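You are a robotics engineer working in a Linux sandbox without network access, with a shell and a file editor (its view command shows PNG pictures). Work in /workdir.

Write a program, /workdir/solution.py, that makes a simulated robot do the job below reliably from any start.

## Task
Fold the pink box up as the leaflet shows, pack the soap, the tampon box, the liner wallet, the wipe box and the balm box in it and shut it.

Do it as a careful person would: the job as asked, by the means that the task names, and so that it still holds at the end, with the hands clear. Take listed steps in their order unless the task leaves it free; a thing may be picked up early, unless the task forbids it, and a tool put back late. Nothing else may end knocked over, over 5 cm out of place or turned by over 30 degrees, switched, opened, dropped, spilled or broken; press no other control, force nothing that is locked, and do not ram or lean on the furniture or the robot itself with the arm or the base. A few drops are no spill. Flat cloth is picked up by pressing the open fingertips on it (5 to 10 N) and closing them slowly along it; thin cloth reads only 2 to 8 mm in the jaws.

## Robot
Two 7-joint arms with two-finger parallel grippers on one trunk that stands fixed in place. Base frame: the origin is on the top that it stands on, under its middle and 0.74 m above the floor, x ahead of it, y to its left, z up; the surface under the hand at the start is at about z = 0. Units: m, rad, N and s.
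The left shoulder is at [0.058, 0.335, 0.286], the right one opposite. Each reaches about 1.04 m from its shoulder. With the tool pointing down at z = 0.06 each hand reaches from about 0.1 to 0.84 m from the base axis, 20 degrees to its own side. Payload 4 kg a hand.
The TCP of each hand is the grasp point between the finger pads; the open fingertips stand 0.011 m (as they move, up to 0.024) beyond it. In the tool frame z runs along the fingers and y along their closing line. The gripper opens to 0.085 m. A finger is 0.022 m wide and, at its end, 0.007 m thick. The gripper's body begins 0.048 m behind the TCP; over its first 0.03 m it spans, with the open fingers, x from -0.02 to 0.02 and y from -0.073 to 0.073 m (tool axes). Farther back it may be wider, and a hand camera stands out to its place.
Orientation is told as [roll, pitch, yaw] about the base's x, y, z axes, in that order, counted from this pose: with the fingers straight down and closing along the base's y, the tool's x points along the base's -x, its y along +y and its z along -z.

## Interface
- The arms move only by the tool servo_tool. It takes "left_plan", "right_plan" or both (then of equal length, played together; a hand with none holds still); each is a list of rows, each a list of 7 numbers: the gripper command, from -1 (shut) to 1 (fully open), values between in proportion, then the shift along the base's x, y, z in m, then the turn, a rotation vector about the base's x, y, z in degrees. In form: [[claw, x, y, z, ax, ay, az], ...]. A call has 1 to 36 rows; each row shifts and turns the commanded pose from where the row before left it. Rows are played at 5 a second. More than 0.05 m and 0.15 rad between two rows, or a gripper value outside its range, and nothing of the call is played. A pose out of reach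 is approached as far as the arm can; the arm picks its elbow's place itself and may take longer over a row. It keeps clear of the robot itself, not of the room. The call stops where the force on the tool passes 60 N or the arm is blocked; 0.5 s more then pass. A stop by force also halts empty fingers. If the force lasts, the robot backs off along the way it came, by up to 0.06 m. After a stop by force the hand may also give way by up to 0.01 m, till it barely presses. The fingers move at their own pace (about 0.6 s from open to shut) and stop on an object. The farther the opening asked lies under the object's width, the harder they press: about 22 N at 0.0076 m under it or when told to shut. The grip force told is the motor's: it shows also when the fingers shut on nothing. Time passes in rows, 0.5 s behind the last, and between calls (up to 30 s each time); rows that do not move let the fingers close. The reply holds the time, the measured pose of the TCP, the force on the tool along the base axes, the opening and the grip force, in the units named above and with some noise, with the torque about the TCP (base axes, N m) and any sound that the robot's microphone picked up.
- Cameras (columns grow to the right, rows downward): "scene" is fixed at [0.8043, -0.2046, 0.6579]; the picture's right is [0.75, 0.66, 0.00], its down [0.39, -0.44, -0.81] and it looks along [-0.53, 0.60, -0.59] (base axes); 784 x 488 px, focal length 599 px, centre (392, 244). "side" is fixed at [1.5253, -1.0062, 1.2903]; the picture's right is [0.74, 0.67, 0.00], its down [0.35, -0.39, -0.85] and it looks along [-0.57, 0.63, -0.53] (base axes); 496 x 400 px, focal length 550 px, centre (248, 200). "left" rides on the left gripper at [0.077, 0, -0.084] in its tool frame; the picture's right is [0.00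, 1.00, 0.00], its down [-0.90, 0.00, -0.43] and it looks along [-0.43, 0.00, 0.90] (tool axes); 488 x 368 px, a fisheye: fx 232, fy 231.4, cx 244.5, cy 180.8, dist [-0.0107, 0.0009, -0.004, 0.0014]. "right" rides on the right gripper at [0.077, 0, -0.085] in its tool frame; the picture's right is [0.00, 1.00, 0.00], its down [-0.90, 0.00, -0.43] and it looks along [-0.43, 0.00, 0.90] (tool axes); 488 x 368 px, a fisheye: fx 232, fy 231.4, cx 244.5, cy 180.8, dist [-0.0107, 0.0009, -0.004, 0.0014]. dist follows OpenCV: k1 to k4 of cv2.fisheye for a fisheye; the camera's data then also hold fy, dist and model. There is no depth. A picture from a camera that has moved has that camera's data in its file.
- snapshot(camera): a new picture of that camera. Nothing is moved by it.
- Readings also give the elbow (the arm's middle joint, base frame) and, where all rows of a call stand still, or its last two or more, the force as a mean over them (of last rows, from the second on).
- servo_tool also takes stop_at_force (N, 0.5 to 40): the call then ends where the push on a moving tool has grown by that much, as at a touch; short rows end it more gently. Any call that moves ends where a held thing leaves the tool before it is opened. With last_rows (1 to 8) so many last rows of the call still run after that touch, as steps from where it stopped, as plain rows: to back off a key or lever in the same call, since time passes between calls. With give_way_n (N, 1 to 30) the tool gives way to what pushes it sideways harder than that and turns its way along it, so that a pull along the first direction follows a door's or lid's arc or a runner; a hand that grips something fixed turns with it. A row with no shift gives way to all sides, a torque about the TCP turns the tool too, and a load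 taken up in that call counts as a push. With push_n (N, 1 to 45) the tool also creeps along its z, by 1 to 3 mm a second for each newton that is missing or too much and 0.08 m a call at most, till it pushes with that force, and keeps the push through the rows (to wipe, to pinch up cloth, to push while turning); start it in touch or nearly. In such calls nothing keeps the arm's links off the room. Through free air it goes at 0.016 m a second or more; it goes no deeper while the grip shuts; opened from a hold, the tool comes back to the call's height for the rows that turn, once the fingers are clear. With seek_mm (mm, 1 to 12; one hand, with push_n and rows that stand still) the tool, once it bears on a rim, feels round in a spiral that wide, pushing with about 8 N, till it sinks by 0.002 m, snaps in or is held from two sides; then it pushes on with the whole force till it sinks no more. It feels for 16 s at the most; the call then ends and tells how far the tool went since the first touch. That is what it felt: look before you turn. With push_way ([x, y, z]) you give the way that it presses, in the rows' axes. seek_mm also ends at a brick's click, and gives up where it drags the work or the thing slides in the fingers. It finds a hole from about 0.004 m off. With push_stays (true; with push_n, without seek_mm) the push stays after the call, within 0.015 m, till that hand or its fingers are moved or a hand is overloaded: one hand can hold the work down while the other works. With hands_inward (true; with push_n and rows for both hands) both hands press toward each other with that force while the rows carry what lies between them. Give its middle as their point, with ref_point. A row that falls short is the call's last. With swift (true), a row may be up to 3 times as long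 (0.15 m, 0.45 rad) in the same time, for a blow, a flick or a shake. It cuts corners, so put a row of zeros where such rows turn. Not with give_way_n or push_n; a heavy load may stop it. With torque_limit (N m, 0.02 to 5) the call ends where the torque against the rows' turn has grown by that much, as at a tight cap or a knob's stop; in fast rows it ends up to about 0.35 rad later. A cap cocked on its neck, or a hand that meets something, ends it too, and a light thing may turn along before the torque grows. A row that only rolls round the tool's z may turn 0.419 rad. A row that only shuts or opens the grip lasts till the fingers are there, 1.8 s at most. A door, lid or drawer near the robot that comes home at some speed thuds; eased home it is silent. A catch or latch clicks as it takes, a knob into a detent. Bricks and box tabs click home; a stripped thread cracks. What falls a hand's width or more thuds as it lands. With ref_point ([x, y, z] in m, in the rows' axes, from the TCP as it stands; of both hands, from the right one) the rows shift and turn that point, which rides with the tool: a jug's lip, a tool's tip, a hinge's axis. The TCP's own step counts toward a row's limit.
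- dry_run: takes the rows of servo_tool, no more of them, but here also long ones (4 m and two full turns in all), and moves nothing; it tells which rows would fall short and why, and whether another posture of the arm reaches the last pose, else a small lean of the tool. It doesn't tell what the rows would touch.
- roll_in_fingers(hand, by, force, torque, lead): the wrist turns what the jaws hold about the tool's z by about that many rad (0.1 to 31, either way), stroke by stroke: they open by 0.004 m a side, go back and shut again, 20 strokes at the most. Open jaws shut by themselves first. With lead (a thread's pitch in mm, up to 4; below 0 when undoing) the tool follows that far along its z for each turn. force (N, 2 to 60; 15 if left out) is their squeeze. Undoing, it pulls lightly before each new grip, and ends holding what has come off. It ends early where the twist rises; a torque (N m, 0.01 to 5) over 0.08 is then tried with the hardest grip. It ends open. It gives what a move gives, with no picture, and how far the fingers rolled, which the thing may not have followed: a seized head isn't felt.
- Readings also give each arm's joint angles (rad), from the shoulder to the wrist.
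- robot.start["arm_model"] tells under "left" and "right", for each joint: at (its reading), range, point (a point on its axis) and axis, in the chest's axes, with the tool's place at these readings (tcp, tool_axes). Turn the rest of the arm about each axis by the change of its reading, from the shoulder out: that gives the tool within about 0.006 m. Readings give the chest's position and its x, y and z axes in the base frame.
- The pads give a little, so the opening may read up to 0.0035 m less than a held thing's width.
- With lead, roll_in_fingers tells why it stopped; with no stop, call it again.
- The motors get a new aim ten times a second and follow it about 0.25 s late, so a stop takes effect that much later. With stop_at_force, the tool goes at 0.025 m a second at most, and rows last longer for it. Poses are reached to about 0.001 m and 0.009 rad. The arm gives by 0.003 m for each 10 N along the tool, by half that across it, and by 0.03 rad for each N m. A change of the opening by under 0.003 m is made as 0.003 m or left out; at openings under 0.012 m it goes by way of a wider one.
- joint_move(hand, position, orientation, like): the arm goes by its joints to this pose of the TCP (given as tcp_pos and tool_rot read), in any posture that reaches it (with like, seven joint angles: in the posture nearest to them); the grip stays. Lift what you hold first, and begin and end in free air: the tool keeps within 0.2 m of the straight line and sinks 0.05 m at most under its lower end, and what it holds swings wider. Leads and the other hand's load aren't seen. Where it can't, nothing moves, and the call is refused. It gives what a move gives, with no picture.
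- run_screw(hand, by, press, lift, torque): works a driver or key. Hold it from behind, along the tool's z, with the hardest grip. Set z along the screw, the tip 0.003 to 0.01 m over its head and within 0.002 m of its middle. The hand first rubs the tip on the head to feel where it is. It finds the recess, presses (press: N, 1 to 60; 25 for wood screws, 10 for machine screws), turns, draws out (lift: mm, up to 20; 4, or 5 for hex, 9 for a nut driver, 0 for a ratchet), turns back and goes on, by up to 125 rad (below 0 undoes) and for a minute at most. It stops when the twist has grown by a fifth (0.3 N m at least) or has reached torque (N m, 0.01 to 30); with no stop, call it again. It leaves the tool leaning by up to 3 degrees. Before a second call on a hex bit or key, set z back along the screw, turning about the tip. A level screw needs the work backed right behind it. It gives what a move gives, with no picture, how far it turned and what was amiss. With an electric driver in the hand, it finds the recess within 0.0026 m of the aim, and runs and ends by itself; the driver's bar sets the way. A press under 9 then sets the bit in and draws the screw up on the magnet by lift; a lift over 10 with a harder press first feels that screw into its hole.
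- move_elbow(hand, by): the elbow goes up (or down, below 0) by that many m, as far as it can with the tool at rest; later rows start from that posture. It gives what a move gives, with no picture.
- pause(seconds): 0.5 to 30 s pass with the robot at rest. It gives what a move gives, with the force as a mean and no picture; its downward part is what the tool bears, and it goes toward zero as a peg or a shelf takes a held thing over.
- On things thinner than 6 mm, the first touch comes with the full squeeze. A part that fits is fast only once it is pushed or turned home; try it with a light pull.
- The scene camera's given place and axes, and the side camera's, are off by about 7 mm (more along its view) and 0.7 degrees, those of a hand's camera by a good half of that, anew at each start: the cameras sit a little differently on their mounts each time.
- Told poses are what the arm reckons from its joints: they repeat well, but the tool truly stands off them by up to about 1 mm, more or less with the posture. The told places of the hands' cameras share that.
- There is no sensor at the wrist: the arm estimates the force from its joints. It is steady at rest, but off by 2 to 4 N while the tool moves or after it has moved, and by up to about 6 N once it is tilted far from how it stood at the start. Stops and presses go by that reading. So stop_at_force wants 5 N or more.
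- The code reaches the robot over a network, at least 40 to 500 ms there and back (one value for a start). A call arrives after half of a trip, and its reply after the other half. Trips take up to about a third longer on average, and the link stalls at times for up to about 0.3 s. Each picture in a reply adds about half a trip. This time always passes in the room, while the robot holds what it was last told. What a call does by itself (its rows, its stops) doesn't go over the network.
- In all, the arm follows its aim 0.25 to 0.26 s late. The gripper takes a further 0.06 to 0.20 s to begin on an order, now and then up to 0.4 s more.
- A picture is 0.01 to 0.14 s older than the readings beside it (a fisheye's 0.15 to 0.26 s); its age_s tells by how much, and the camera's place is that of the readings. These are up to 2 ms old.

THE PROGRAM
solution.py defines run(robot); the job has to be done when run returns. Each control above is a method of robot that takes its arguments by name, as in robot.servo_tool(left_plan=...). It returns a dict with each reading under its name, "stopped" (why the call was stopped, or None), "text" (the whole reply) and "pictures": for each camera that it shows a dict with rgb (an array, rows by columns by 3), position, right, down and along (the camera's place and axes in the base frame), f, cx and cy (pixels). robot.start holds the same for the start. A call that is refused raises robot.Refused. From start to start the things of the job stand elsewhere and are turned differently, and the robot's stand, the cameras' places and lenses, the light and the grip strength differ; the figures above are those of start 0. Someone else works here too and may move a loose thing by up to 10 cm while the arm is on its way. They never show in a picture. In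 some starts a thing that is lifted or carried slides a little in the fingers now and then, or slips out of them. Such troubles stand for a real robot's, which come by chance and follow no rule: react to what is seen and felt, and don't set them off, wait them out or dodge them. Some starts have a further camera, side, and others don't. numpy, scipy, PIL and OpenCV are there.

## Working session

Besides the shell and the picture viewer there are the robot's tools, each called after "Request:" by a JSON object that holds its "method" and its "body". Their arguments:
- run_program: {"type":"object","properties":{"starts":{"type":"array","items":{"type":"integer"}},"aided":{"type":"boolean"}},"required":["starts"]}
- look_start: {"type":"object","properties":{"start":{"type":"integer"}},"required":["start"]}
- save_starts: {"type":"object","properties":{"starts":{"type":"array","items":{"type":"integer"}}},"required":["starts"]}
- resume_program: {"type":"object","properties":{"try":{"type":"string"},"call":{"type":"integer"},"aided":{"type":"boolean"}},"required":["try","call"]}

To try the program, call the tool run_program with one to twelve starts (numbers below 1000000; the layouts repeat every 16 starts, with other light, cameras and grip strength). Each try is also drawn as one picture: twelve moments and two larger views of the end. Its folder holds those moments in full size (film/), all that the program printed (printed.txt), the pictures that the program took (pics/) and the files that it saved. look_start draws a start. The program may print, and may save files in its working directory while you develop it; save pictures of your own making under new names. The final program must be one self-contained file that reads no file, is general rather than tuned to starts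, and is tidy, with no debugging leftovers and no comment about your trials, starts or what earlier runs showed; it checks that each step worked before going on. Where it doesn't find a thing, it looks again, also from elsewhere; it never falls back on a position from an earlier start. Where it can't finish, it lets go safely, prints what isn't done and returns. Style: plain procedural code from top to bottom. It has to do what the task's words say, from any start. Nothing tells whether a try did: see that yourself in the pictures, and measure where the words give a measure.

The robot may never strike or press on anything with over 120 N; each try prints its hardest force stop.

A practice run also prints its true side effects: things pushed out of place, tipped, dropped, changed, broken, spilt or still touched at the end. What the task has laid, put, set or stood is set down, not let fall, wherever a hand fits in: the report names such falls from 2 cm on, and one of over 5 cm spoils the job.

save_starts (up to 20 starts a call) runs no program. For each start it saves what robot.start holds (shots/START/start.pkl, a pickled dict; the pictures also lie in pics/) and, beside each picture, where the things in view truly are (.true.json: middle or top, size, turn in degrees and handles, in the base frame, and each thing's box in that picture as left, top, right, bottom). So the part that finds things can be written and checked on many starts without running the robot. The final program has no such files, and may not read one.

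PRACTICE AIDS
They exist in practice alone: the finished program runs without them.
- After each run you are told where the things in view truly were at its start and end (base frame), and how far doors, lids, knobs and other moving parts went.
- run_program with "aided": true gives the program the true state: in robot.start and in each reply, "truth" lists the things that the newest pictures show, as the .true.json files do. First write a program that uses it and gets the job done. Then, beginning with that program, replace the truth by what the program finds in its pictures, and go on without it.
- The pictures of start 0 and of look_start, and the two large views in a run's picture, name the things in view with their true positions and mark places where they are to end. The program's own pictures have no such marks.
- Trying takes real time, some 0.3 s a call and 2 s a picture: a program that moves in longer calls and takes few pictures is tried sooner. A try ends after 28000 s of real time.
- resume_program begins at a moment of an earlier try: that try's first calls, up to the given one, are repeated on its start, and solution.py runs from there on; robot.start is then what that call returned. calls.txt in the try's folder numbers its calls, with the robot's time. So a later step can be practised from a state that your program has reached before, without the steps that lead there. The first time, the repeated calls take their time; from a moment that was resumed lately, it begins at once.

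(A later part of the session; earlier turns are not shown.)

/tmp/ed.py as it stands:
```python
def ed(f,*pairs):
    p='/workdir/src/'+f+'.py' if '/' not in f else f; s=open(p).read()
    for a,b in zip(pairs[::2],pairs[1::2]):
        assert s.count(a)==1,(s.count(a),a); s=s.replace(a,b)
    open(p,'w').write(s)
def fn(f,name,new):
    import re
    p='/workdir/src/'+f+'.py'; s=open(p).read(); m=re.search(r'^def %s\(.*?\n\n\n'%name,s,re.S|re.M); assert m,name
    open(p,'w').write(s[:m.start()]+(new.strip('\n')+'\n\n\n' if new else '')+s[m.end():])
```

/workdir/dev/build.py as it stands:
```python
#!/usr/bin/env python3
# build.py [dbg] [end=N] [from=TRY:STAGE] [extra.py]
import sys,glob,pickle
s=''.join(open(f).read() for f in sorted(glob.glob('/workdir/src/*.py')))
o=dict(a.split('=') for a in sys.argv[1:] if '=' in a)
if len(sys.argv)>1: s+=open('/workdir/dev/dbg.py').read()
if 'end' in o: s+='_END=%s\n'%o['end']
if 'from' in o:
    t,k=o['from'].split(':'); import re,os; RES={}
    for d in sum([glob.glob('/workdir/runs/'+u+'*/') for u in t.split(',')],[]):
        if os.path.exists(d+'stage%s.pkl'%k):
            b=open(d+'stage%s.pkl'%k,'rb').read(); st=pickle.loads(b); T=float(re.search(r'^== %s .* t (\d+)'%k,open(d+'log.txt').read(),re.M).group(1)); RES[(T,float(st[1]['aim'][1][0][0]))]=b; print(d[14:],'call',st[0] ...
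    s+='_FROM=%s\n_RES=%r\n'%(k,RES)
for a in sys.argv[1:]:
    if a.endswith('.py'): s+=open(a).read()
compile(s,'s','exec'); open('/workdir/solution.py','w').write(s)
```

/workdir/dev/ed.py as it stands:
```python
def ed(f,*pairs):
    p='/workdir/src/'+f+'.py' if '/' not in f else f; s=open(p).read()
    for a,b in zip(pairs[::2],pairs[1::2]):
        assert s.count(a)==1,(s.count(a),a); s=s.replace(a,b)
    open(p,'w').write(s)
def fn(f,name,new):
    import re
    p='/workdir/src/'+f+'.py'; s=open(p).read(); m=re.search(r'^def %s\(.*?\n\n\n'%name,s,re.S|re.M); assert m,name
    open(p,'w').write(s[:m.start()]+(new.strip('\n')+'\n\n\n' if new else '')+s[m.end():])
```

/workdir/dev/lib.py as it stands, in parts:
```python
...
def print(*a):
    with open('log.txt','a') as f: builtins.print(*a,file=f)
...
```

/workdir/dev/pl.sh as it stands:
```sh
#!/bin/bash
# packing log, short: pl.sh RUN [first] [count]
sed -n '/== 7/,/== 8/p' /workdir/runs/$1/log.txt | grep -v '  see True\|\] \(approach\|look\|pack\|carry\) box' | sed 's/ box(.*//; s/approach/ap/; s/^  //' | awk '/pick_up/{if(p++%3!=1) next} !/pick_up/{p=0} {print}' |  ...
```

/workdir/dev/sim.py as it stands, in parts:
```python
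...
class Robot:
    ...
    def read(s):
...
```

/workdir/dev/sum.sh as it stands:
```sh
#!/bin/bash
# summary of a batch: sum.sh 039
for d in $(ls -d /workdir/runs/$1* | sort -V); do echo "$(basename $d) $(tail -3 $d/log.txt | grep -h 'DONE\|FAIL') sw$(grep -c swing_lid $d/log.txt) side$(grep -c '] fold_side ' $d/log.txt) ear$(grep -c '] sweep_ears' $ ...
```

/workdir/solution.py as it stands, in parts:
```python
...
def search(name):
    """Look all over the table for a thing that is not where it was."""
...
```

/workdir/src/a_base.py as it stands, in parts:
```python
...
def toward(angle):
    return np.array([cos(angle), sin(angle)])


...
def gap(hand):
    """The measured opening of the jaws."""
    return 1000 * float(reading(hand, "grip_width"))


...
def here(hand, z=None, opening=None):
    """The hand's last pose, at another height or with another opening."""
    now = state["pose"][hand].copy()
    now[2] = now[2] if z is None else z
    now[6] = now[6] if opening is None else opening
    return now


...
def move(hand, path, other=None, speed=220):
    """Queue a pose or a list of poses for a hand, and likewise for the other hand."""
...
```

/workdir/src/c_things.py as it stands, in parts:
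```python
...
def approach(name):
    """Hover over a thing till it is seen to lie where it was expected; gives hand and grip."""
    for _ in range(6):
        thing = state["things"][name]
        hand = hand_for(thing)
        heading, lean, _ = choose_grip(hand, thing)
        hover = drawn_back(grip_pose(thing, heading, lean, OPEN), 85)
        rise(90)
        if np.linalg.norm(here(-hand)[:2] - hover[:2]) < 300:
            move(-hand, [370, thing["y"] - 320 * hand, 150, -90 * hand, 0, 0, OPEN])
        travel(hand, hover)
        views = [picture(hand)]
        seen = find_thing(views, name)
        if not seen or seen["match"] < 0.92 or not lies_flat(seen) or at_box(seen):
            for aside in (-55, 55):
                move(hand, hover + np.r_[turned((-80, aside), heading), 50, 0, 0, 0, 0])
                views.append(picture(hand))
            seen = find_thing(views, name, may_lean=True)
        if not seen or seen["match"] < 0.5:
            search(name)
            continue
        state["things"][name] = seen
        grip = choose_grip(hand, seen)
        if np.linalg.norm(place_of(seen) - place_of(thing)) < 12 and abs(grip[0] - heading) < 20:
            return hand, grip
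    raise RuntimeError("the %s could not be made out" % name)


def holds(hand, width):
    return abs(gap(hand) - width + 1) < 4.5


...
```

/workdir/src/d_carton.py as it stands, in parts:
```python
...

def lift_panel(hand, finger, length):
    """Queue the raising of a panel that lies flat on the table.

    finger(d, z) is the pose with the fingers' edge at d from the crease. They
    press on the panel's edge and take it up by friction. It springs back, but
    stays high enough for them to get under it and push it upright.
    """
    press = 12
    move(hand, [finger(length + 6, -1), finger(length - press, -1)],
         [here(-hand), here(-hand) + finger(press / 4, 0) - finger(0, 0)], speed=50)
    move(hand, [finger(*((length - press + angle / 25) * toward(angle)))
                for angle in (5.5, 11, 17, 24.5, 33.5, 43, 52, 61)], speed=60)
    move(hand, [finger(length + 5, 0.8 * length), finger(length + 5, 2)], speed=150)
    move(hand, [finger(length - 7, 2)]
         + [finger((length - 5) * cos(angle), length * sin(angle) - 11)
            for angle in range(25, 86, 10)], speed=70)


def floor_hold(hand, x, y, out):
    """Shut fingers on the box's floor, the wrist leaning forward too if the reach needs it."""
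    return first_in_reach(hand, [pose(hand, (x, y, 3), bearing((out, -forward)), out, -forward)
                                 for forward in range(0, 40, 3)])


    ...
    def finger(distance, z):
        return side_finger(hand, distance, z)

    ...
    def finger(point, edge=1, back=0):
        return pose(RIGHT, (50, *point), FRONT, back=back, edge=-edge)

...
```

Request:
{"method": "run_program", "body": {"starts": [608,609,610,611,612,613,614,615], "aided": true}}

```text
start 608: the program ran to its end; ended at 803 s after 321 calls; force stops 1, the hardest at 60 N; side effects: none; picture: runs/049_start608/film.png
truly, at the start (base frame, m): pink box middle [0.3, 0.323, 0.002], turned 97.0 degrees; soap middle [0.37, 0.085, 0.011], turned 54.0 degrees; pink box inside top [0.298, 0.323, 0.003], turned 97.0 degrees; tampon box middle [0.174, 0.107, 0.013], turned 171.0 degrees; liner wallet middle [0.279, 0.048, 0.009], turned -72.0 degrees; wipe box middle [0.314, 0.568, 0.01], turned -108.0 degrees; balm box middle [0.22, 0.529, 0.011], turned 44.0 degrees; pink box left side middle [0.316, 0.19, 0.002], turned to 0.0 degrees (shut 90.0, open 0.0); pink box left front ear middle [0.415, 0.203, 0.002], turned to -0.0 degrees (shut 90.0, open 0.0); pink box left back ear middle [0.221, 0.179, 0.002], turned to 0.0 degrees (shut 90.0, open 0.0); pink box right front ear middle [0.381, 0.469, 0.002], turned to -0.0 degrees (shut 90.0, open 0.0); pink box right side middle [0.283, 0.457, 0.002], turned to 0.0 degrees (shut 90.0, open 0.0); pink box front wall middle [0.396, 0.336, 0.002], turned to -0.0 degrees (shut 90.0, open 0.0); pink box wall top middle [0.421, 0.339, 0.002], turned to -0.0 degrees (shut 90.0, open 0.0); pink box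 inner wall middle [0.447, 0.342, 0.002], turned to -0.0 degrees (shut 90.0, open 0.0); pink box right back ear middle [0.188, 0.444, 0.002], turned to 0.0 degrees (shut 90.0, open 0.0)
truly, at the end (base frame, m): pink box middle [0.258, -0.293, 0.002], turned 0.0 degrees; soap middle [0.246, -0.32, 0.014], turned -178.0 degrees; pink box inside top [0.258, -0.291, 0.003], turned 0.0 degrees; tampon box middle [0.184, -0.31, 0.016], turned -89.0 degrees; liner wallet middle [0.302, -0.263, 0.012], turned 178.0 degrees; wipe box middle [0.223, -0.257, 0.013], turned -180.0 degrees; balm box middle [0.354, -0.325, 0.014], turned -91.0 degrees; pink box lid flap middle [0.26, -0.028, 0.043], turned to 52.2 degrees (shut 90.0, open 0.0); pink box right lid wing middle [0.366, -0.106, 0.034], turned to 90.0 degrees (shut 90.0, open 0.0); pink box lid middle [0.259, -0.106, 0.017], turned to 1.3 degrees (shut 90.0, open 0.0); pink box left lid wing middle [0.154, -0.104, 0.034], turned to 94.5 degrees (shut 90.0, open 0.0); pink box right back ear middle [0.344, -0.22, 0.024], turned to 84.6 degrees (shut 90.0, open 0.0); pink box back wall middle [0.259, -0.196, 0.004], turned to 7.1 degrees (shut 90.0, open 0.0); pink box left back ear middle [0.172, -0.219, 0.024], turned to 85.4 degrees (shut 90.0, open 0.0); pink box right side middle [0.369, -0.294, 0.024], turned to 90.2 degrees (shut 90.0, open 0.0); pink box left side middle [0.146, -0.292, 0.024], turned to 89.1 degrees (shut 90.0, open 0.0)
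truly, parts that move: pink box left side turns from 90 (shut) to 0 (open) degrees: 0 at the start, 0 to 144.4 on the way, 89.1 at the end; pink box left front ear turns from 90 (shut) to 0 (open) degrees: -0 at the start, -19.1 to 122.4 on the way, 89.6 at the end; pink box left back ear turns from 90 (shut) to 0 (open) degrees: 0 at the start, -19.5 to 86 on the way, 85.4 at the end; pink box right front ear turns from 90 (shut) to 0 (open) degrees: -0 at the start, -14.1 to 125.2 on the way, 89.6 at the end; pink box right side turns from 90 (shut) to 0 (open) degrees: 0 at the start, 0 to 142.7 on the way, 90.2 at the end; pink box front wall turns from 90 (shut) to 0 (open) degrees: -0 at the start, -0 to 90.3 on the way, 89.4 at the end; pink box wall top turns from 90 (shut) to 0 (open) degrees: -0 at the start, -0 to 97.6 on the way, 86.8 at the end; pink box inner wall turns from 90 (shut) to 0 (open) degrees: -0 at the start, -0 to 108.3 on the way, 92.3 at the end
Stopped: the box is not to be seen in the shape that it should have.
Not done: packing the things, shutting the lid.

start 609: the program ran to its end; ended at 525 s after 218 calls; force stops 0; side effects: none; picture: runs/049_start609/film.png
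truly, at the start (base frame, m): pink box middle [0.227, 0.264, 0.002], turned 71.0 degrees; soap middle [0.439, 0.1, 0.011], turned -61.0 degrees; pink box inside top [0.226, 0.264, 0.003], turned 71.0 degrees; tampon box middle [0.16, 0.02, 0.013], turned -116.0 degrees; liner wallet middle [0.304, -0.011, 0.009], turned -84.0 degrees; wipe box middle [0.326, 0.533, 0.01], turned 137.0 degrees; balm box middle [0.34, 0.664, 0.011], turned 10.0 degrees; pink box left front ear middle [0.279, 0.105, 0.002], turned to -0.0 degrees (shut 90.0, open 0.0); pink box inner wall middle [0.368, 0.216, 0.002], turned to 0.0 degrees (shut 90.0, open 0.0); pink box wall top middle [0.344, 0.224, 0.002], turned to -0.0 degrees (shut 90.0, open 0.0); pink box left side middle [0.184, 0.136, 0.002], turned to 0.0 degrees (shut 90.0, open 0.0); pink box front wall middle [0.319, 0.233, 0.002], turned to -0.0 degrees (shut 90.0, open 0.0); pink box right front ear middle [0.364, 0.359, 0.002], turned to -0.0 degrees (shut 90.0, open 0.0); pink box right side middle [0.27, 0.391, 0.002], turned to 0.0 degrees (shut 90.0, open 0.0); pink box left back ear middle [0.093, 0.167, 0.002], turned to 0.0 degrees (shut 90.0, open 0.0); pink box right back ear middle [0.179, 0.421, 0.002], turned to 0.0 degrees (shut 90.0, open 0.0)
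truly, at the end (base frame, m): pink box middle [0.372, 0.003, 0.002], turned 90.0 degrees; soap middle [0.397, -0.007, 0.014], turned -90.0 degrees; pink box inside top [0.37, 0.003, 0.003], turned 90.0 degrees; tampon box middle [0.388, -0.068, 0.016], turned 180.0 degrees; liner wallet middle [0.343, 0.045, 0.012], turned 90.0 degrees; wipe box middle [0.337, -0.025, 0.013], turned 90.0 degrees; balm box middle [0.399, 0.063, 0.014], turned 90.0 degrees; pink box right side middle [0.372, 0.115, 0.024], turned to 89.4 degrees (shut 90.0, open 0.0); pink box right lid wing middle [0.369, 0.109, 0.026], turned to 93.5 degrees (shut 90.0, open 0.0); pink box left side middle [0.372, -0.109, 0.024], turned to 89.4 degrees (shut 90.0, open 0.0); pink box left lid wing middle [0.369, -0.103, 0.026], turned to 93.7 degrees (shut 90.0, open 0.0); pink box right back ear middle [0.301, 0.089, 0.024], turned to 89.6 degrees (shut 90.0, open 0.0); pink box left back ear middle [0.301, -0.083, 0.024], turned to 89.6 degrees (shut 90.0, open 0.0); pink box right front ear middle [0.443, 0.086, 0.024], turned to 89.6 degrees (shut 90.0, open 0.0); pink box left front ear middle [0.443, -0.08, 0.024], turned to 89.6 degrees (shut 90.0, open 0.0); pink box lid middle [0.367, 0.003, 0.043], turned to 92.6 degrees (shut 90.0, open 0.0)
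truly, parts that move: pink box left front ear turns from 90 (shut) to 0 (open) degrees: -0 at the start, -17.5 to 121.6 on the way, 89.6 at the end; pink box inner wall turns from 90 (shut) to 0 (open) degrees: 0 at the start, 0 to 109.1 on the way, 90.5 at the end; pink box wall top turns from 90 (shut) to 0 (open) degrees: -0 at the start, -0 to 97.6 on the way, 88.6 at the end; pink box left side turns from 90 (shut) to 0 (open) degrees: 0 at the start, 0 to 143.8 on the way, 89.4 at the end; pink box front wall turns from 90 (shut) to 0 (open) degrees: -0 at the start, -0 to 90.4 on the way, 89.3 at the end; pink box right front ear turns from 90 (shut) to 0 (open) degrees: -0 at the start, -17 to 113.7 on the way, 89.6 at the end; pink box right side turns from 90 (shut) to 0 (open) degrees: 0 at the start, 0 to 143.6 on the way, 89.4 at the end; pink box left back ear turns from 90 (shut) to 0 (open) degrees: 0 at the start, -17.9 to 89.6 on the way, 89.6 at the end
The box is folded, packed and shut.

start 610: the program ran to its end; ended at 609 s after 255 calls; force stops 0; side effects: none; picture: runs/049_start610/film.png
truly, at the start (base frame, m): pink box middle [0.376, 0.301, 0.002], turned 91.0 degrees; soap middle [0.434, 0.073, 0.011], turned 146.0 degrees; pink box inside top [0.374, 0.301, 0.003], turned 91.0 degrees; tampon box middle [0.238, 0.025, 0.013], turned -13.0 degrees; liner wallet middle [0.432, -0.129, 0.009], turned 150.0 degrees; wipe box middle [0.382, 0.518, 0.01], turned -49.0 degrees; balm box middle [0.259, 0.562, 0.011], turned 162.0 degrees; pink box left side middle [0.379, 0.166, 0.002], turned to 0.0 degrees (shut 90.0, open 0.0); pink box left back ear middle [0.283, 0.165, 0.002], turned to 0.0 degrees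 (shut 90.0, open 0.0); pink box left front ear middle [0.478, 0.169, 0.002], turned to -0.0 degrees (shut 90.0, open 0.0); pink box left lid wing middle [0.188, 0.173, 0.002], turned to 0.0 degrees (shut 90.0, open 0.0); pink box right side middle [0.373, 0.435, 0.002], turned to 0.0 degrees (shut 90.0, open 0.0); pink box right back ear middle [0.277, 0.432, 0.002], turned to 0.0 degrees (shut 90.0, open 0.0); pink box right front ear middle [0.472, 0.437, 0.002], turned to -0.0 degrees (shut 90.0, open 0.0); pink box back wall middle [0.279, 0.299, 0.002], turned to -0.0 degrees (shut 90.0, open 0.0); pink box front wall middle [0.473, 0.303, 0.002], turned to -0.0 degrees (shut 90.0, open 0.0)
truly, at the end (base frame, m): pink box middle [0.372, 0.002, 0.002], turned 90.0 degrees; soap middle [0.397, -0.01, 0.014], turned 92.0 degrees; pink box inside top [0.371, 0.002, 0.003], turned 90.0 degrees; tampon box middle [0.388, -0.069, 0.016], turned -179.0 degrees; liner wallet middle [0.342, 0.045, 0.012], turned 91.0 degrees; wipe box middle [0.337, -0.03, 0.013], turned -90.0 degrees; balm box middle [0.395, 0.067, 0.014], turned 91.0 degrees; pink box right side middle [0.372, 0.114, 0.024], turned to 89.3 degrees (shut 90.0, open 0.0); pink box left side middle [0.373, -0.109, 0.024], turned to 89.3 degrees (shut 90.0, open 0.0); pink box right lid wing middle [0.369, 0.108, 0.027], turned to 94.0 degrees (shut 90.0, open 0.0); pink box left lid wing middle [0.37, -0.103, 0.027], turned to 94.0 degrees (shut 90.0, open 0.0); pink box left back ear middle [0.302, -0.084, 0.024], turned to 89.7 degrees (shut 90.0, open 0.0); pink box right back ear middle [0.301, 0.089, 0.024], turned to 89.7 degrees (shut 90.0, open 0.0); pink box right front ear middle [0.443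, 0.086, 0.024], turned to 89.6 degrees (shut 90.0, open 0.0); pink box left front ear middle [0.443, -0.081, 0.024], turned to 89.6 degrees (shut 90.0, open 0.0); pink box lid middle [0.367, 0.002, 0.044], turned to 92.1 degrees (shut 90.0, open 0.0)
truly, parts that move: pink box left side turns from 90 (shut) to 0 (open) degrees: 0 at the start, 0 to 144.2 on the way, 89.3 at the end; pink box left back ear turns from 90 (shut) to 0 (open) degrees: 0 at the start, -19.1 to 89.7 on the way, 89.7 at the end; pink box left front ear turns from 90 (shut) to 0 (open) degrees: -0 at the start, -18.7 to 124.7 on the way, 89.6 at the end; pink box left lid wing turns from 90 (shut) to 0 (open) degrees: 0 at the start, 0 to 172 on the way, 94 at the end; pink box right side turns from 90 (shut) to 0 (open) degrees: 0 at the start, 0 to 142.5 on the way, 89.3 at the end; pink box right back ear turns from 90 (shut) to 0 (open) degrees: 0 at the start, -13.9 to 89.7 on the way, 89.7 at the end; pink box right front ear turns from 90 (shut) to 0 (open) degrees: -0 at the start, -13.6 to 121.7 on the way, 89.6 at the end; pink box back wall turns from 90 (shut) to 0 (open) degrees: -0 at the start, -0 to 90.3 on the way, 90.3 at the end
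The box is folded, packed and shut.

start 611: the program ran to its end; ended at 553 s after 243 calls; force stops 0; side effects: none; picture: runs/049_start611/film.png
truly, at the start (base frame, m): pink box middle [0.398, 0.241, 0.002], turned 77.0 degrees; soap middle [0.132, 0.073, 0.011], turned 62.0 degrees; pink box inside top [0.397, 0.242, 0.003], turned 77.0 degrees; tampon box middle [0.23, -0.052, 0.013], turned -77.0 degrees; liner wallet middle [0.352, 0.028, 0.009], turned -122.0 degrees; wipe box middle [0.354, 0.472, 0.01], turned -126.0 degrees; balm box middle [0.443, 0.509, 0.011], turned -116.0 degrees; pink box right side middle [0.428, 0.372, 0.002], turned to 0.0 degrees (shut 90.0, open 0.0); pink box right back ear middle [0.334, 0.393, 0.002], turned to 0.0 degrees (shut 90.0, open 0.0); pink box right front ear middle [0.525, 0.35, 0.002], turned to -0.0 degrees (shut 90.0, open 0.0); pink box right lid wing middle [0.239, 0.405, 0.002], turned to 0.0 degrees (shut 90.0, open 0.0); pink box left side middle [0.368, 0.11, 0.002], turned to 0.0 degrees (shut 90.0, open 0.0); pink box left front ear middle [0.465, 0.089, 0.002], turned to -0.0 degrees (shut 90.0, open 0.0); pink box back wall middle [0.304, 0.263, 0.002], turned to -0.0 degrees (shut 90.0, open 0.0); pink box front wall middle [0.493, 0.22, 0.002], turned to -0.0 degrees (shut 90.0, open 0.0); pink box left back ear middle [0.275, 0.132, 0.002], turned to 0.0 degrees (shut 90.0, open 0.0)
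truly, at the end (base frame, m): pink box middle [0.372, -0.002, 0.002], turned 90.0 degrees; soap middle [0.398, -0.01, 0.014], turned -88.0 degrees; pink box inside top [0.37, -0.002, 0.003], turned 90.0 degrees; tampon box middle [0.389, -0.071, 0.016], turned 179.0 degrees; liner wallet middle [0.342, 0.044, 0.012], turned 90.0 degrees; wipe box middle [0.339, -0.03, 0.013], turned -90.0 degrees; balm box middle [0.397, 0.057, 0.014], turned -90.0 degrees; pink box left side middle [0.372, -0.114, 0.024], turned to 89.3 degrees (shut 90.0, open 0.0); pink box left lid wing middle [0.369, -0.108, 0.027], turned to 93.5 degrees (shut 90.0, open 0.0); pink box right side middle [0.372, 0.109, 0.024], turned to 91.6 degrees (shut 90.0, open 0.0); pink box right lid wing middle [0.37, 0.104, 0.027], turned to 93.4 degrees (shut 90.0, open 0.0); pink box left back ear middle [0.301, -0.088, 0.024], turned to 89.6 degrees (shut 90.0, open 0.0); pink box right back ear middle [0.301, 0.084, 0.023], turned to 89.6 degrees (shut 90.0, open 0.0); pink box left front ear middle [0.443, -0.086, 0.024], turned to 89.6 degrees (shut 90.0, open 0.0); pink box right front ear middle [0.443, 0.08, 0.023], turned to 89.6 degrees (shut 90.0, open 0.0); pink box lid middle [0.367, -0.002, 0.044], turned to 92.0 degrees (shut 90.0, open 0.0)
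truly, parts that move: pink box right side turns from 90 (shut) to 0 (open) degrees: 0 at the start, 0 to 144 on the way, 91.6 at the end; pink box right back ear turns from 90 (shut) to 0 (open) degrees: 0 at the start, -18.6 to 89.6 on the way, 89.6 at the end; pink box right front ear turns from 90 (shut) to 0 (open) degrees: -0 at the start, -18.2 to 127.5 on the way, 89.6 at the end; pink box right lid wing turns from 90 (shut) to 0 (open) degrees: 0 at the start, 0 to 172 on the way, 93.4 at the end; pink box left side turns from 90 (shut) to 0 (open) degrees: 0 at the start, 0 to 144.6 on the way, 89.3 at the end; pink box left front ear turns from 90 (shut) to 0 (open) degrees: -0 at the start, -19.8 to 117.8 on the way, 89.6 at the end; pink box back wall turns from 90 (shut) to 0 (open) degrees: -0 at the start, -0.1 to 89.9 on the way, 89.9 at the end; pink box front wall turns from 90 (shut) to 0 (open) degrees: -0 at the start, -0 to 90.2 on the way, 89.4 at the end
The box is folded, packed and shut.

start 612: the program ran to its end; ended at 596 s after 231 calls; force stops 0; side effects: order tampons was dropped, not set down; tampon box was let fall 6 cm into its place; picture: runs/049_start612/film.png
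truly, at the start (base frame, m): pink box middle [0.314, 0.242, 0.002], turned 99.0 degrees; soap middle [0.338, -0.088, 0.011], turned 148.0 degrees; pink box inside top [0.312, 0.241, 0.003], turned 99.0 degrees; tampon box middle [0.165, -0.156, 0.013], turned 158.0 degrees; liner wallet middle [0.315, 0.014, 0.009], turned -71.0 degrees; wipe box middle [0.405, 0.599, 0.01], turned -3.0 degrees; balm box middle [0.336, 0.46, 0.011], turned 140.0 degrees; pink box right front ear middle [0.392, 0.389, 0.002], turned to -0.0 degrees (shut 90.0, open 0.0); pink box right side middle [0.294, 0.374, 0.002], turned to 0.0 degrees (shut 90.0, open 0.0); pink box inner wall middle [0.46, 0.264, 0.002], turned to -0.0 degrees (shut 90.0, open 0.0); pink box wall top middle [0.435, 0.26, 0.002], turned to -0.0 degrees (shut 90.0, open 0.0); pink box front wall middle [0.41, 0.256, 0.002], turned to -0.0 degrees (shut 90.0, open 0.0); pink box left side middle [0.334, 0.109, 0.002], turned to 0.0 degrees (shut 90.0, open 0.0); pink box left front ear middle [0.432, 0.124, 0.002], turned to -0.0 degrees (shut 90.0, open 0.0); pink box left back ear middle [0.239, 0.095, 0.002], turned to 0.0 degrees (shut 90.0, open 0.0); pink box right back ear middle [0.199, 0.36, 0.002], turned to 0.0 degrees (shut 90.0, open 0.0)
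truly, at the end (base frame, m): pink box middle [0.373, 0.0, 0.002], turned 90.0 degrees; soap middle [0.4, -0.007, 0.014], turned 92.0 degrees; pink box inside top [0.372, 0.0, 0.003], turned 90.0 degrees; tampon box middle [0.392, -0.071, 0.016], turned 0.0 degrees; liner wallet middle [0.344, 0.044, 0.012], turned -90.0 degrees; wipe box middle [0.341, -0.027, 0.013], turned -90.0 degrees; balm box middle [0.4, 0.065, 0.014], turned 91.0 degrees; pink box right side middle [0.373, 0.112, 0.024], turned to 89.4 degrees (shut 90.0, open 0.0); pink box right lid wing middle [0.37, 0.106, 0.027], turned to 94.4 degrees (shut 90.0, open 0.0); pink box left side middle [0.374, -0.111, 0.024], turned to 89.4 degrees (shut 90.0, open 0.0); pink box left lid wing middle [0.371, -0.105, 0.027], turned to 94.4 degrees (shut 90.0, open 0.0); pink box right back ear middle [0.302, 0.086, 0.024], turned to 89.7 degrees (shut 90.0, open 0.0); pink box left back ear middle [0.303, -0.086, 0.024], turned to 89.7 degrees (shut 90.0, open 0.0); pink box right front ear middle [0.444, 0.084, 0.024], turned to 89.6 degrees (shut 90.0, open 0.0); pink box left front ear middle [0.445, -0.082, 0.024], turned to 89.6 degrees (shut 90.0, open 0.0); pink box lid middle [0.369, 0.0, 0.044], turned to 92.1 degrees (shut 90.0, open 0.0)
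truly, parts that move: pink box right front ear turns from 90 (shut) to 0 (open) degrees: -0 at the start, -17.9 to 116 on the way, 89.6 at the end; pink box right side turns from 90 (shut) to 0 (open) degrees: 0 at the start, 0 to 143.9 on the way, 89.4 at the end; pink box inner wall turns from 90 (shut) to 0 (open) degrees: -0 at the start, -0 to 109.8 on the way, 90.6 at the end; pink box wall top turns from 90 (shut) to 0 (open) degrees: -0 at the start, -0 to 97.4 on the way, 88.5 at the end; pink box front wall turns from 90 (shut) to 0 (open) degrees: -0 at the start, -0 to 90 on the way, 89.3 at the end; pink box left side turns from 90 (shut) to 0 (open) degrees: 0 at the start, 0 to 144.2 on the way, 89.4 at the end; pink box left front ear turns from 90 (shut) to 0 (open) degrees: -0 at the start, -18.5 to 119.1 on the way, 89.6 at the end; pink box left back ear turns from 90 (shut) to 0 (open) degrees: 0 at the start, -18.9 to 89.7 on the way, 89.7 at the end
The box is folded, packed and shut.

start 613: the program ran to its end; ended at 457 s after 176 calls; force stops 0; side effects: none; picture: runs/049_start613/film.png
truly, at the start (base frame, m): pink box middle [0.318, 0.282, 0.002], turned 63.0 degrees; soap middle [0.229, -0.133, 0.011], turned -156.0 degrees; pink box inside top [0.317, 0.283, 0.003], turned 63.0 degrees; tampon box middle [0.428, -0.027, 0.013], turned -32.0 degrees; liner wallet middle [0.271, -0.018, 0.009], turned -164.0 degrees; wipe box middle [0.46, 0.575, 0.01], turned -140.0 degrees; balm box middle [0.365, 0.564, 0.011], turned 37.0 degrees; pink box left front ear middle [0.346, 0.117, 0.002], turned to -0.0 degrees (shut 90.0, open 0.0); pink box left side middle [0.257, 0.163, 0.002], turned to 0.0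 degrees (shut 90.0, open 0.0); pink box inner wall middle [0.45, 0.214, 0.002], turned to 0.0 degrees (shut 90.0, open 0.0); pink box wall top middle [0.428, 0.226, 0.002], turned to -0.0 degrees (shut 90.0, open 0.0); pink box front wall middle [0.405, 0.238, 0.002], turned to -0.0 degrees (shut 90.0, open 0.0); pink box right back ear middle [0.294, 0.445, 0.002], turned to 0.0 degrees (shut 90.0, open 0.0); pink box left back ear middle [0.172, 0.207, 0.002], turned to 0.0 degrees (shut 90.0, open 0.0); pink box right side middle [0.38, 0.401, 0.002], turned to 0.0 degrees (shut 90.0, open 0.0); pink box right lid wing middle [0.205, 0.48, 0.002], turned to 0.0 degrees (shut 90.0, open 0.0)
truly, at the end (base frame, m): pink box middle [0.373, 0.004, 0.002], turned 90.0 degrees; soap middle [0.398, -0.007, 0.014], turned 91.0 degrees; pink box inside top [0.371, 0.004, 0.003], turned 90.0 degrees; tampon box middle [0.388, -0.068, 0.016], turned 180.0 degrees; liner wallet middle [0.342, 0.048, 0.012], turned -90.0 degrees; wipe box middle [0.338, -0.022, 0.013], turned -90.0 degrees; balm box middle [0.398, 0.067, 0.014], turned 89.0 degrees; pink box right side middle [0.373, 0.115, 0.024], turned to 89.3 degrees (shut 90.0, open 0.0); pink box right lid wing middle [0.37, 0.109, 0.027], turned to 94.1 degrees (shut 90.0, open 0.0); pink box left side middle [0.373, -0.108, 0.024], turned to 89.3 degrees (shut 90.0, open 0.0); pink box left lid wing middle [0.37, -0.102, 0.027], turned to 94.0 degrees (shut 90.0, open 0.0); pink box right back ear middle [0.302, 0.09, 0.024], turned to 89.6 degrees (shut 90.0, open 0.0); pink box right front ear middle [0.443, 0.087, 0.024], turned to 89.6 degrees (shut 90.0, open 0.0); pink box left front ear middle [0.444, -0.08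, 0.024], turned to 89.6 degrees (shut 90.0, open 0.0); pink box lid middle [0.368, 0.004, 0.044], turned to 92.0 degrees (shut 90.0, open 0.0); pink box wall top middle [0.444, 0.004, 0.047], turned to 87.9 degrees (shut 90.0, open 0.0)
truly, parts that move: pink box left front ear turns from 90 (shut) to 0 (open) degrees: -0 at the start, -16.4 to 120.8 on the way, 89.6 at the end; pink box left side turns from 90 (shut) to 0 (open) degrees: 0 at the start, 0 to 143.3 on the way, 89.3 at the end; pink box inner wall turns from 90 (shut) to 0 (open) degrees: 0 at the start, 0 to 108.2 on the way, 91.2 at the end; pink box wall top turns from 90 (shut) to 0 (open) degrees: -0 at the start, -0 to 97.7 on the way, 87.9 at the end; pink box front wall turns from 90 (shut) to 0 (open) degrees: -0 at the start, -0 to 90.4 on the way, 89.3 at the end; pink box right back ear turns from 90 (shut) to 0 (open) degrees: 0 at the start, -20.2 to 89.6 on the way, 89.6 at the end; pink box left back ear turns from 90 (shut) to 0 (open) degrees: 0 at the start, -16.8 to 89.6 on the way, 89.6 at the end; pink box right side turns from 90 (shut) to 0 (open) degrees: 0 at the start, 0 to 144.6 on the way, 89.3 at the end
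The box is folded, packed and shut.

start 614: the program ran to its end; ended at 532 s after 214 calls; force stops 1, the hardest at 60 N; side effects: none; picture: runs/049_start614/film.png
truly, at the start (base frame, m): pink box middle [0.312, 0.349, 0.002], turned 113.0 degrees; soap middle [0.108, 0.013, 0.011], turned 23.0 degrees; pink box inside top [0.311, 0.348, 0.003], turned 113.0 degrees; tampon box middle [0.345, 0.034, 0.013], turned 49.0 degrees; liner wallet middle [0.449, 0.038, 0.009], turned -91.0 degrees; wipe box middle [0.447, 0.605, 0.01], turned 63.0 degrees; balm box middle [0.346, 0.611, 0.011], turned -103.0 degrees; pink box right front ear middle [0.352, 0.511, 0.002], turned to -0.0 degrees (shut 90.0, open 0.0); pink box inner wall middle [0.449, 0.406, 0.002], turned to 0.0 degrees (shut 90.0, open 0.0); pink box wall top middle [0.426, 0.396, 0.002], turned to -0.0 degrees (shut 90.0, open 0.0); pink box front wall middle [0.402, 0.386, 0.002], turned to -0.0 degrees (shut 90.0, open 0.0); pink box right side middle [0.261, 0.473, 0.002], turned to 0.0 degrees (shut 90.0, open 0.0); pink box left back ear middle [0.275, 0.188, 0.002], turned to 0.0 degrees (shut 90.0, open 0.0); pink box left side middle [0.364, 0.225, 0.002], turned to 0.0 degrees (shut 90.0, open 0.0); pink box left lid wing middle [0.184, 0.161, 0.002], turned to 0.0 degrees (shut 90.0, open 0.0); pink box left front ear middle [0.456, 0.264, 0.002], turned to -0.0 degrees (shut 90.0, open 0.0)
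truly, at the end (base frame, m): pink box middle [0.374, 0.001, 0.002], turned 90.0 degrees; soap middle [0.397, -0.009, 0.014], turned -89.0 degrees; pink box inside top [0.372, 0.001, 0.003], turned 90.0 degrees; tampon box middle [0.39, -0.07, 0.016], turned 1.0 degrees; liner wallet middle [0.343, 0.045, 0.012], turned 91.0 degrees; wipe box middle [0.339, -0.033, 0.013], turned 91.0 degrees; balm box middle [0.397, 0.068, 0.014], turned -90.0 degrees; pink box right side middle [0.374, 0.113, 0.024], turned to 89.3 degrees (shut 90.0, open 0.0); pink box right lid wing middle [0.371, 0.107, 0.027], turned to 94.0 degrees (shut 90.0, open 0.0); pink box left side middle [0.374, -0.11, 0.024], turned to 89.3 degrees (shut 90.0, open 0.0); pink box left lid wing middle [0.372, -0.104, 0.027], turned to 93.9 degrees (shut 90.0, open 0.0); pink box right back ear middle [0.303, 0.088, 0.024], turned to 89.8 degrees (shut 90.0, open 0.0); pink box left back ear middle [0.303, -0.085, 0.024], turned to 89.8 degrees (shut 90.0, open 0.0); pink box right front ear middle [0.445, 0.085, 0.024], turned to 89.6 degrees (shut 90.0, open 0.0); pink box left front ear middle [0.445, -0.082, 0.024], turned to 89.6 degrees (shut 90.0, open 0.0); pink box lid middle [0.369, 0.001, 0.044], turned to 91.8 degrees (shut 90.0, open 0.0)
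truly, parts that move: pink box right front ear turns from 90 (shut) to 0 (open) degrees: -0 at the start, -16.5 to 123.4 on the way, 89.6 at the end; pink box inner wall turns from 90 (shut) to 0 (open) degrees: 0 at the start, 0 to 109 on the way, 90.2 at the end; pink box wall top turns from 90 (shut) to 0 (open) degrees: -0 at the start, -0 to 97.7 on the way, 88.9 at the end; pink box front wall turns from 90 (shut) to 0 (open) degrees: -0 at the start, -0 to 90.4 on the way, 89.3 at the end; pink box right side turns from 90 (shut) to 0 (open) degrees: 0 at the start, 0 to 143.4 on the way, 89.3 at the end; pink box left back ear turns from 90 (shut) to 0 (open) degrees: 0 at the start, -14 to 89.8 on the way, 89.8 at the end; pink box left side turns from 90 (shut) to 0 (open) degrees: 0 at the start, 0 to 142.5 on the way, 89.3 at the end; pink box left lid wing turns from 90 (shut) to 0 (open) degrees: 0 at the start, 0 to 172 on the way, 93.9 at the end
The box is folded, packed and shut.

start 615: the program ran to its end; ended at 656 s after 282 calls; force stops 0; side effects: none; picture: runs/049_start615/film.png
truly, at the start (base frame, m): pink box middle [0.326, 0.326, 0.002], turned 91.0 degrees; soap middle [0.412, 0.06, 0.011], turned -134.0 degrees; pink box inside top [0.325, 0.326, 0.003], turned 91.0 degrees; tampon box middle [0.2, 0.099, 0.013], turned 107.0 degrees; liner wallet middle [0.372, -0.039, 0.009], turned -17.0 degrees; wipe box middle [0.407, 0.584, 0.01], turned -63.0 degrees; balm box middle [0.173, 0.588, 0.011], turned 68.0 degrees; pink box left side middle [0.328, 0.192, 0.002], turned to 0.0 degrees (shut 90.0, open 0.0); pink box left front ear middle [0.427, 0.193, 0.002], turned to -0.0 degrees (shut 90.0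, open 0.0); pink box left back ear middle [0.232, 0.191, 0.002], turned to 0.0 degrees (shut 90.0, open 0.0); pink box right side middle [0.325, 0.46, 0.002], turned to 0.0 degrees (shut 90.0, open 0.0); pink box right front ear middle [0.424, 0.461, 0.002], turned to -0.0 degrees (shut 90.0, open 0.0); pink box front wall middle [0.423, 0.327, 0.002], turned to -0.0 degrees (shut 90.0, open 0.0); pink box left lid wing middle [0.136, 0.2, 0.002], turned to 0.0 degrees (shut 90.0, open 0.0); pink box wall top middle [0.449, 0.327, 0.002], turned to -0.0 degrees (shut 90.0, open 0.0); pink box inner wall middle [0.474, 0.327, 0.002], turned to 0.0 degrees (shut 90.0, open 0.0)
truly, at the end (base frame, m): pink box middle [0.373, 0.004, 0.002], turned 90.0 degrees; soap middle [0.397, -0.008, 0.014], turned 91.0 degrees; pink box inside top [0.371, 0.004, 0.003], turned 90.0 degrees; tampon box middle [0.392, -0.068, 0.016], turned -4.0 degrees; liner wallet middle [0.34, 0.049, 0.012], turned -90.0 degrees; wipe box middle [0.339, -0.031, 0.013], turned -90.0 degrees; balm box middle [0.394, 0.066, 0.014], turned 90.0 degrees; pink box right side middle [0.372, 0.116, 0.024], turned to 89.3 degrees (shut 90.0, open 0.0); pink box right lid wing middle [0.37, 0.11, 0.027], turned to 93.7 degrees (shut 90.0, open 0.0); pink box left side middle [0.373, -0.108, 0.024], turned to 89.3 degrees (shut 90.0, open 0.0); pink box left lid wing middle [0.37, -0.102, 0.027], turned to 94.0 degrees (shut 90.0, open 0.0); pink box right back ear middle [0.301, 0.09, 0.024], turned to 89.8 degrees (shut 90.0, open 0.0); pink box left back ear middle [0.302, -0.083, 0.024], turned to 89.8 degrees (shut 90.0, open 0.0); pink box right front ear middle [0.443, 0.087, 0.024], turned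 to 89.6 degrees (shut 90.0, open 0.0); pink box left front ear middle [0.444, -0.079, 0.024], turned to 89.6 degrees (shut 90.0, open 0.0); pink box lid middle [0.368, 0.004, 0.044], turned to 91.8 degrees (shut 90.0, open 0.0)
truly, parts that move: pink box left side turns from 90 (shut) to 0 (open) degrees: 0 at the start, 0 to 144.1 on the way, 89.3 at the end; pink box left front ear turns from 90 (shut) to 0 (open) degrees: -0 at the start, -18.3 to 128 on the way, 89.6 at the end; pink box left back ear turns from 90 (shut) to 0 (open) degrees: 0 at the start, -18.7 to 89.8 on the way, 89.8 at the end; pink box right side turns from 90 (shut) to 0 (open) degrees: 0 at the start, 0 to 142.9 on the way, 89.3 at the end; pink box right front ear turns from 90 (shut) to 0 (open) degrees: -0 at the start, -14.5 to 117.5 on the way, 89.6 at the end; pink box front wall turns from 90 (shut) to 0 (open) degrees: -0 at the start, -0 to 90.5 on the way, 89.3 at the end; pink box left lid wing turns from 90 (shut) to 0 (open) degrees: 0 at the start, 0 to 172 on the way, 94 at the end; pink box wall top turns from 90 (shut) to 0 (open) degrees: -0 at the start, -0 to 97.7 on the way, 87.8 at the end
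The box is folded, packed and shut.
```

```bash
cd /workdir && dev/sum.sh 049 | cut -c1-260; dev/pl.sh 049_start608 | sed -n '/DROP/,$p' | grep -v 'ap soap\|ap tamp' | cut -c1-70 | tail -48; grep -B3 -A3 STOP runs/049_start614/log.txt | cut -c1-120
```

```text
049_start608 FAIL RuntimeError('the box is not to be seen in the shape that it should have') sw0 side3 ear4 roll2 pin2 wing4 clk2   row 10 (left hand): force;[39|101] fold_side;  see False m0.93 (369 -37 89.2) BW~14 FL~43 box(-259 101 y-89.1);[291|736] look;  
049_start609 DONE sw1 side2 ear4 roll2 pin2 wing4 clk2   row 9 (right hand): left;[16|34] carry;
049_start610 DONE sw1 side2 ear4 roll2 pin2 wing4 clk2   row 9 (right hand): left;[30|65] carry;
049_start611 DONE sw1 side2 ear4 roll2 pin2 wing4 clk2 
049_start612 DONE sw1 side2 ear4 roll2 pin2 wing4 clk2 
049_start613 DONE sw1 side2 ear4 roll2 pin2 wing4 clk2 
049_start614 DONE sw1 side3 ear4 roll2 pin1 wing4 clk2   row 5 (right hand): force;[46|111] fold_side;
049_start615 DONE sw1 side2 ear4 roll2 pin2 wing4 clk2 
ap wipe: (364 -324 90) h20 m0.97 err(-1 2 -0) z10
ap line: (340 48 88) h18 m0.93 err(-1 3 0) z12
ap line: (340 47 88) h18 m0.93 err(-1 2 0) z12
ap line: (340 45 88) h18 m0.91 err(-1 0 0) z12
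ap line: (340 46 88) h18 m0.93 err(-1 1 0) z12
ap line: (342 44 89) h18 m0.95 err(1 -1 1) z12
ap line: (342 45 88) h18 m0.93 err(1 0 0) z12
ap wipe: (364 -324 90) h20 m0.97 err(-1 2 -0) z10
[230|602] pick_up R(-322 6 7|2 -2 1|w43)
[233|609] put_down R(-29 35 10|-1 2 0|w43)
pack wipe: (335 -30 90) h20 m0.93 err(0 2 0) z13
ap balm: (217 528 44) h22 m0.96 err(-3 -1 -0) z11
[239|622] pick_up L(528 152 8|0 -1 1|w22)
[241|628] over_walls L(109 -7 79|0 -1 1|w12)
DROP balm box at X 109
carry balm: (400 83 3) h22 m0.82 err(-2 -3 5) z14
ap balm: (394 85 -2) h22 m0.87 err(-8 -1 -0) z14
ap balm: (401 85 -1) h22 m0.85 err(-1 -1 1) z14
[253|654] pick_up R(92 -34 25|4 -1 22|w29)
carry balm: (397 65 -2) h22 m0.89 err(-4 1 -1) z14
ap balm: (394 64 -1) h22 m0.91 err(-7 0 -0) z14
ap balm: (400 64 -1) h22 m0.83 err(-1 0 -0) z14
[266|682] pick_up R(90 -30 14|1 0 8|w26)
carry balm: (396 56 -1) h22 m0.88 err(-6 1 -1) z14
ap balm: (393 56 -1) h22 m0.87 err(-9 1 -1) z14
ap balm: (401 56 -2) h22 m0.81 err(-1 1 -2) z14
[279|711] pick_up R(93 -30 11|1 0 0|w24)
[281|716] carry R(-288 0 41|3 0 -2|w24)
[282|717] put_down R(-288 0 11|1 0 9|w24)
ap balm: (362 -313 88) h22 m0.88 err(-2 13 -2) z14
ap balm: (363 -324 91) h22 m0.71 err(-1 2 1) z14
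see False m0.93 (369 -37 89.2) BW~14 FL~43
[293|741] centre_box L(55 -71 14|1 -1 1|w3)
see False m0.87 (295 -126 89.3) BW~95 FL~30
see False m1.08 (212 -124 89.3) BW~95 FL~30
[298|754] survey
[301|760] survey
[304|765] survey
see False m0.96 (292 -164 95.3) BW~95 FL~30
[309|779] survey
[310|781] untwist
JOINT [ 76. -22.  89. 102.  22.  79. -81.]
 -> [-14.   9.  -3.  98.   0.  73.  11.] 786.3
[312|790] untwist
[315|794] survey
[318|799] survey
FAIL RuntimeError('the box is not to be seen in the shape that it shou
[321|803] let_go
  see True m0.99 (383 -2 90.2) LS~23 box(2 -2 y-0.2)
[44|108] press L(174 0 8|-2 -1 2|w0) R(-23 0 5|-2 3 17|w0)
[45|109] press L(174 0 8|-2 -1 2|w0) R(-24 0 5|-3 5 26|w0)
  STOP stopped in row 5 (right hand): the force on the tool passed its limit at 60 N (the readings are from after the
[46|111] fold_side L(165 0 0|-3 0 2|w0) R(-24 0 5|0 -1 3|w0)
  see True m0.99 (384 -6 90.4) RS~4 box(2 -1 y-0.1)
[49|117] press L(175 1 8|-1 0 1|w0) R(-24 0 5|-2 4 20|w0)
```

```bash
cd /workdir; python3 - <<'E'
import glob,re
tot=dict(ok=0,stop=0,weak=0); rows=[]
for d in sorted(glob.glob('runs/0[34]*/log.txt')):
    src=open(d[:-7]+'solution.py').read(); m=re.search(r'    press = (\S+)',src)
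    if not m: continue
    L=open(d).read().split('\n')
    for i,l in enumerate(L):
        if '] fold_side ' in l:
            s=[x for x in L[i:i+8] if '  see ' in x]
            if not s or any('] fold_side ' in x for x in L[i+1:i+3]): continue
            a=re.search(r'S~(-?\d+)',s[0]); a=int(a.group(1)) if a else -99
            k='stop' if 'force on' in L[i-1] else 'ok' if a>50 else 'weak'
            tot[k]+=1
            if k!='ok': rows.append((d[5:-8],m.group(1),k,a,L[i-1][18:40] if k=='stop' else ''))
print(tot); [print(*r) for r in rows]
E
```

```text
{'ok': 148, 'stop': 10, 'weak': 0}
033_start6 12 stop 5 row 14 (right hand): t
034_start2 12 stop 7 row 10 (left hand): th
034_start8 12 stop 2 row 6 (left hand): the
037_start101 12 stop 0 row 9 (left hand): the
039_start111 12 stop 5 row 5 (right hand): th
039_start210 12 stop 4 row 5 (right hand): th
048_start606 12 stop 3 row 5 (left hand): the
048_start607 12 stop 2 row 5 (right hand): th
049_start608 12 stop 8 row 10 (left hand): th
049_start614 12 stop 4 row 5 (right hand): th
```

```bash
cd /workdir && python3 - <<'E'
import sys; sys.path.insert(0,'dev')
from ed import *
ed('d_carton','''def lift_panel(hand, finger, length):''','''def lift_panel(hand, finger, length, overlap):''',
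'''    press on the panel's edge and take it up by friction. It springs back, but
    stays high enough for them to get under it and push it upright.
    """
    press = 12
    move(hand, [finger(length + 6, -1), finger(length - press, -1)],
         [here(-hand), here(-hand) + finger(press / 4, 0) - finger(0, 0)], speed=50)
    move(hand, [finger(*((length - press + angle / 25) * toward(angle)))''',
'''    press on the panel's edge, aiming `overlap` beyond it, and take it up by
    friction. It springs back, but stays high enough for them to get under it
    and push it upright.
    """
    move(hand, [finger(length + 6, -1), finger(length - overlap, -1)],
         [here(-hand), here(-hand) + finger(overlap / 4, 0) - finger(0, 0)], speed=50)
    move(hand, [finger(*((length - overlap + angle / 25) * toward(angle)))''',
'''            lift_panel(hand, finger, length)
            move(hand, side_over''','''            lift_panel(hand, finger, length, overlap)
            move(hand, side_over''',
'''    for _ in range(6):
        hold = floor_hold(-hand, 25, 0, 12)''','''    for overlap in (10, 11, 12) * 2:
        hold = floor_hold(-hand, 25, 0, 12)''',
'''        lift_panel(hand, finger, length)
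        move(hand, [finger(*behind''','''        lift_panel(hand, finger, length, overlap=12)
        move(hand, [finger(*behind''')
ed('c_things','''    return abs(gap(hand) - width + 1) < 4.5''','''    return -5.5 < gap(hand) - width < 3.5''')
E
python3 dev/build.py dbg end=3
```

```text
(no output)
```

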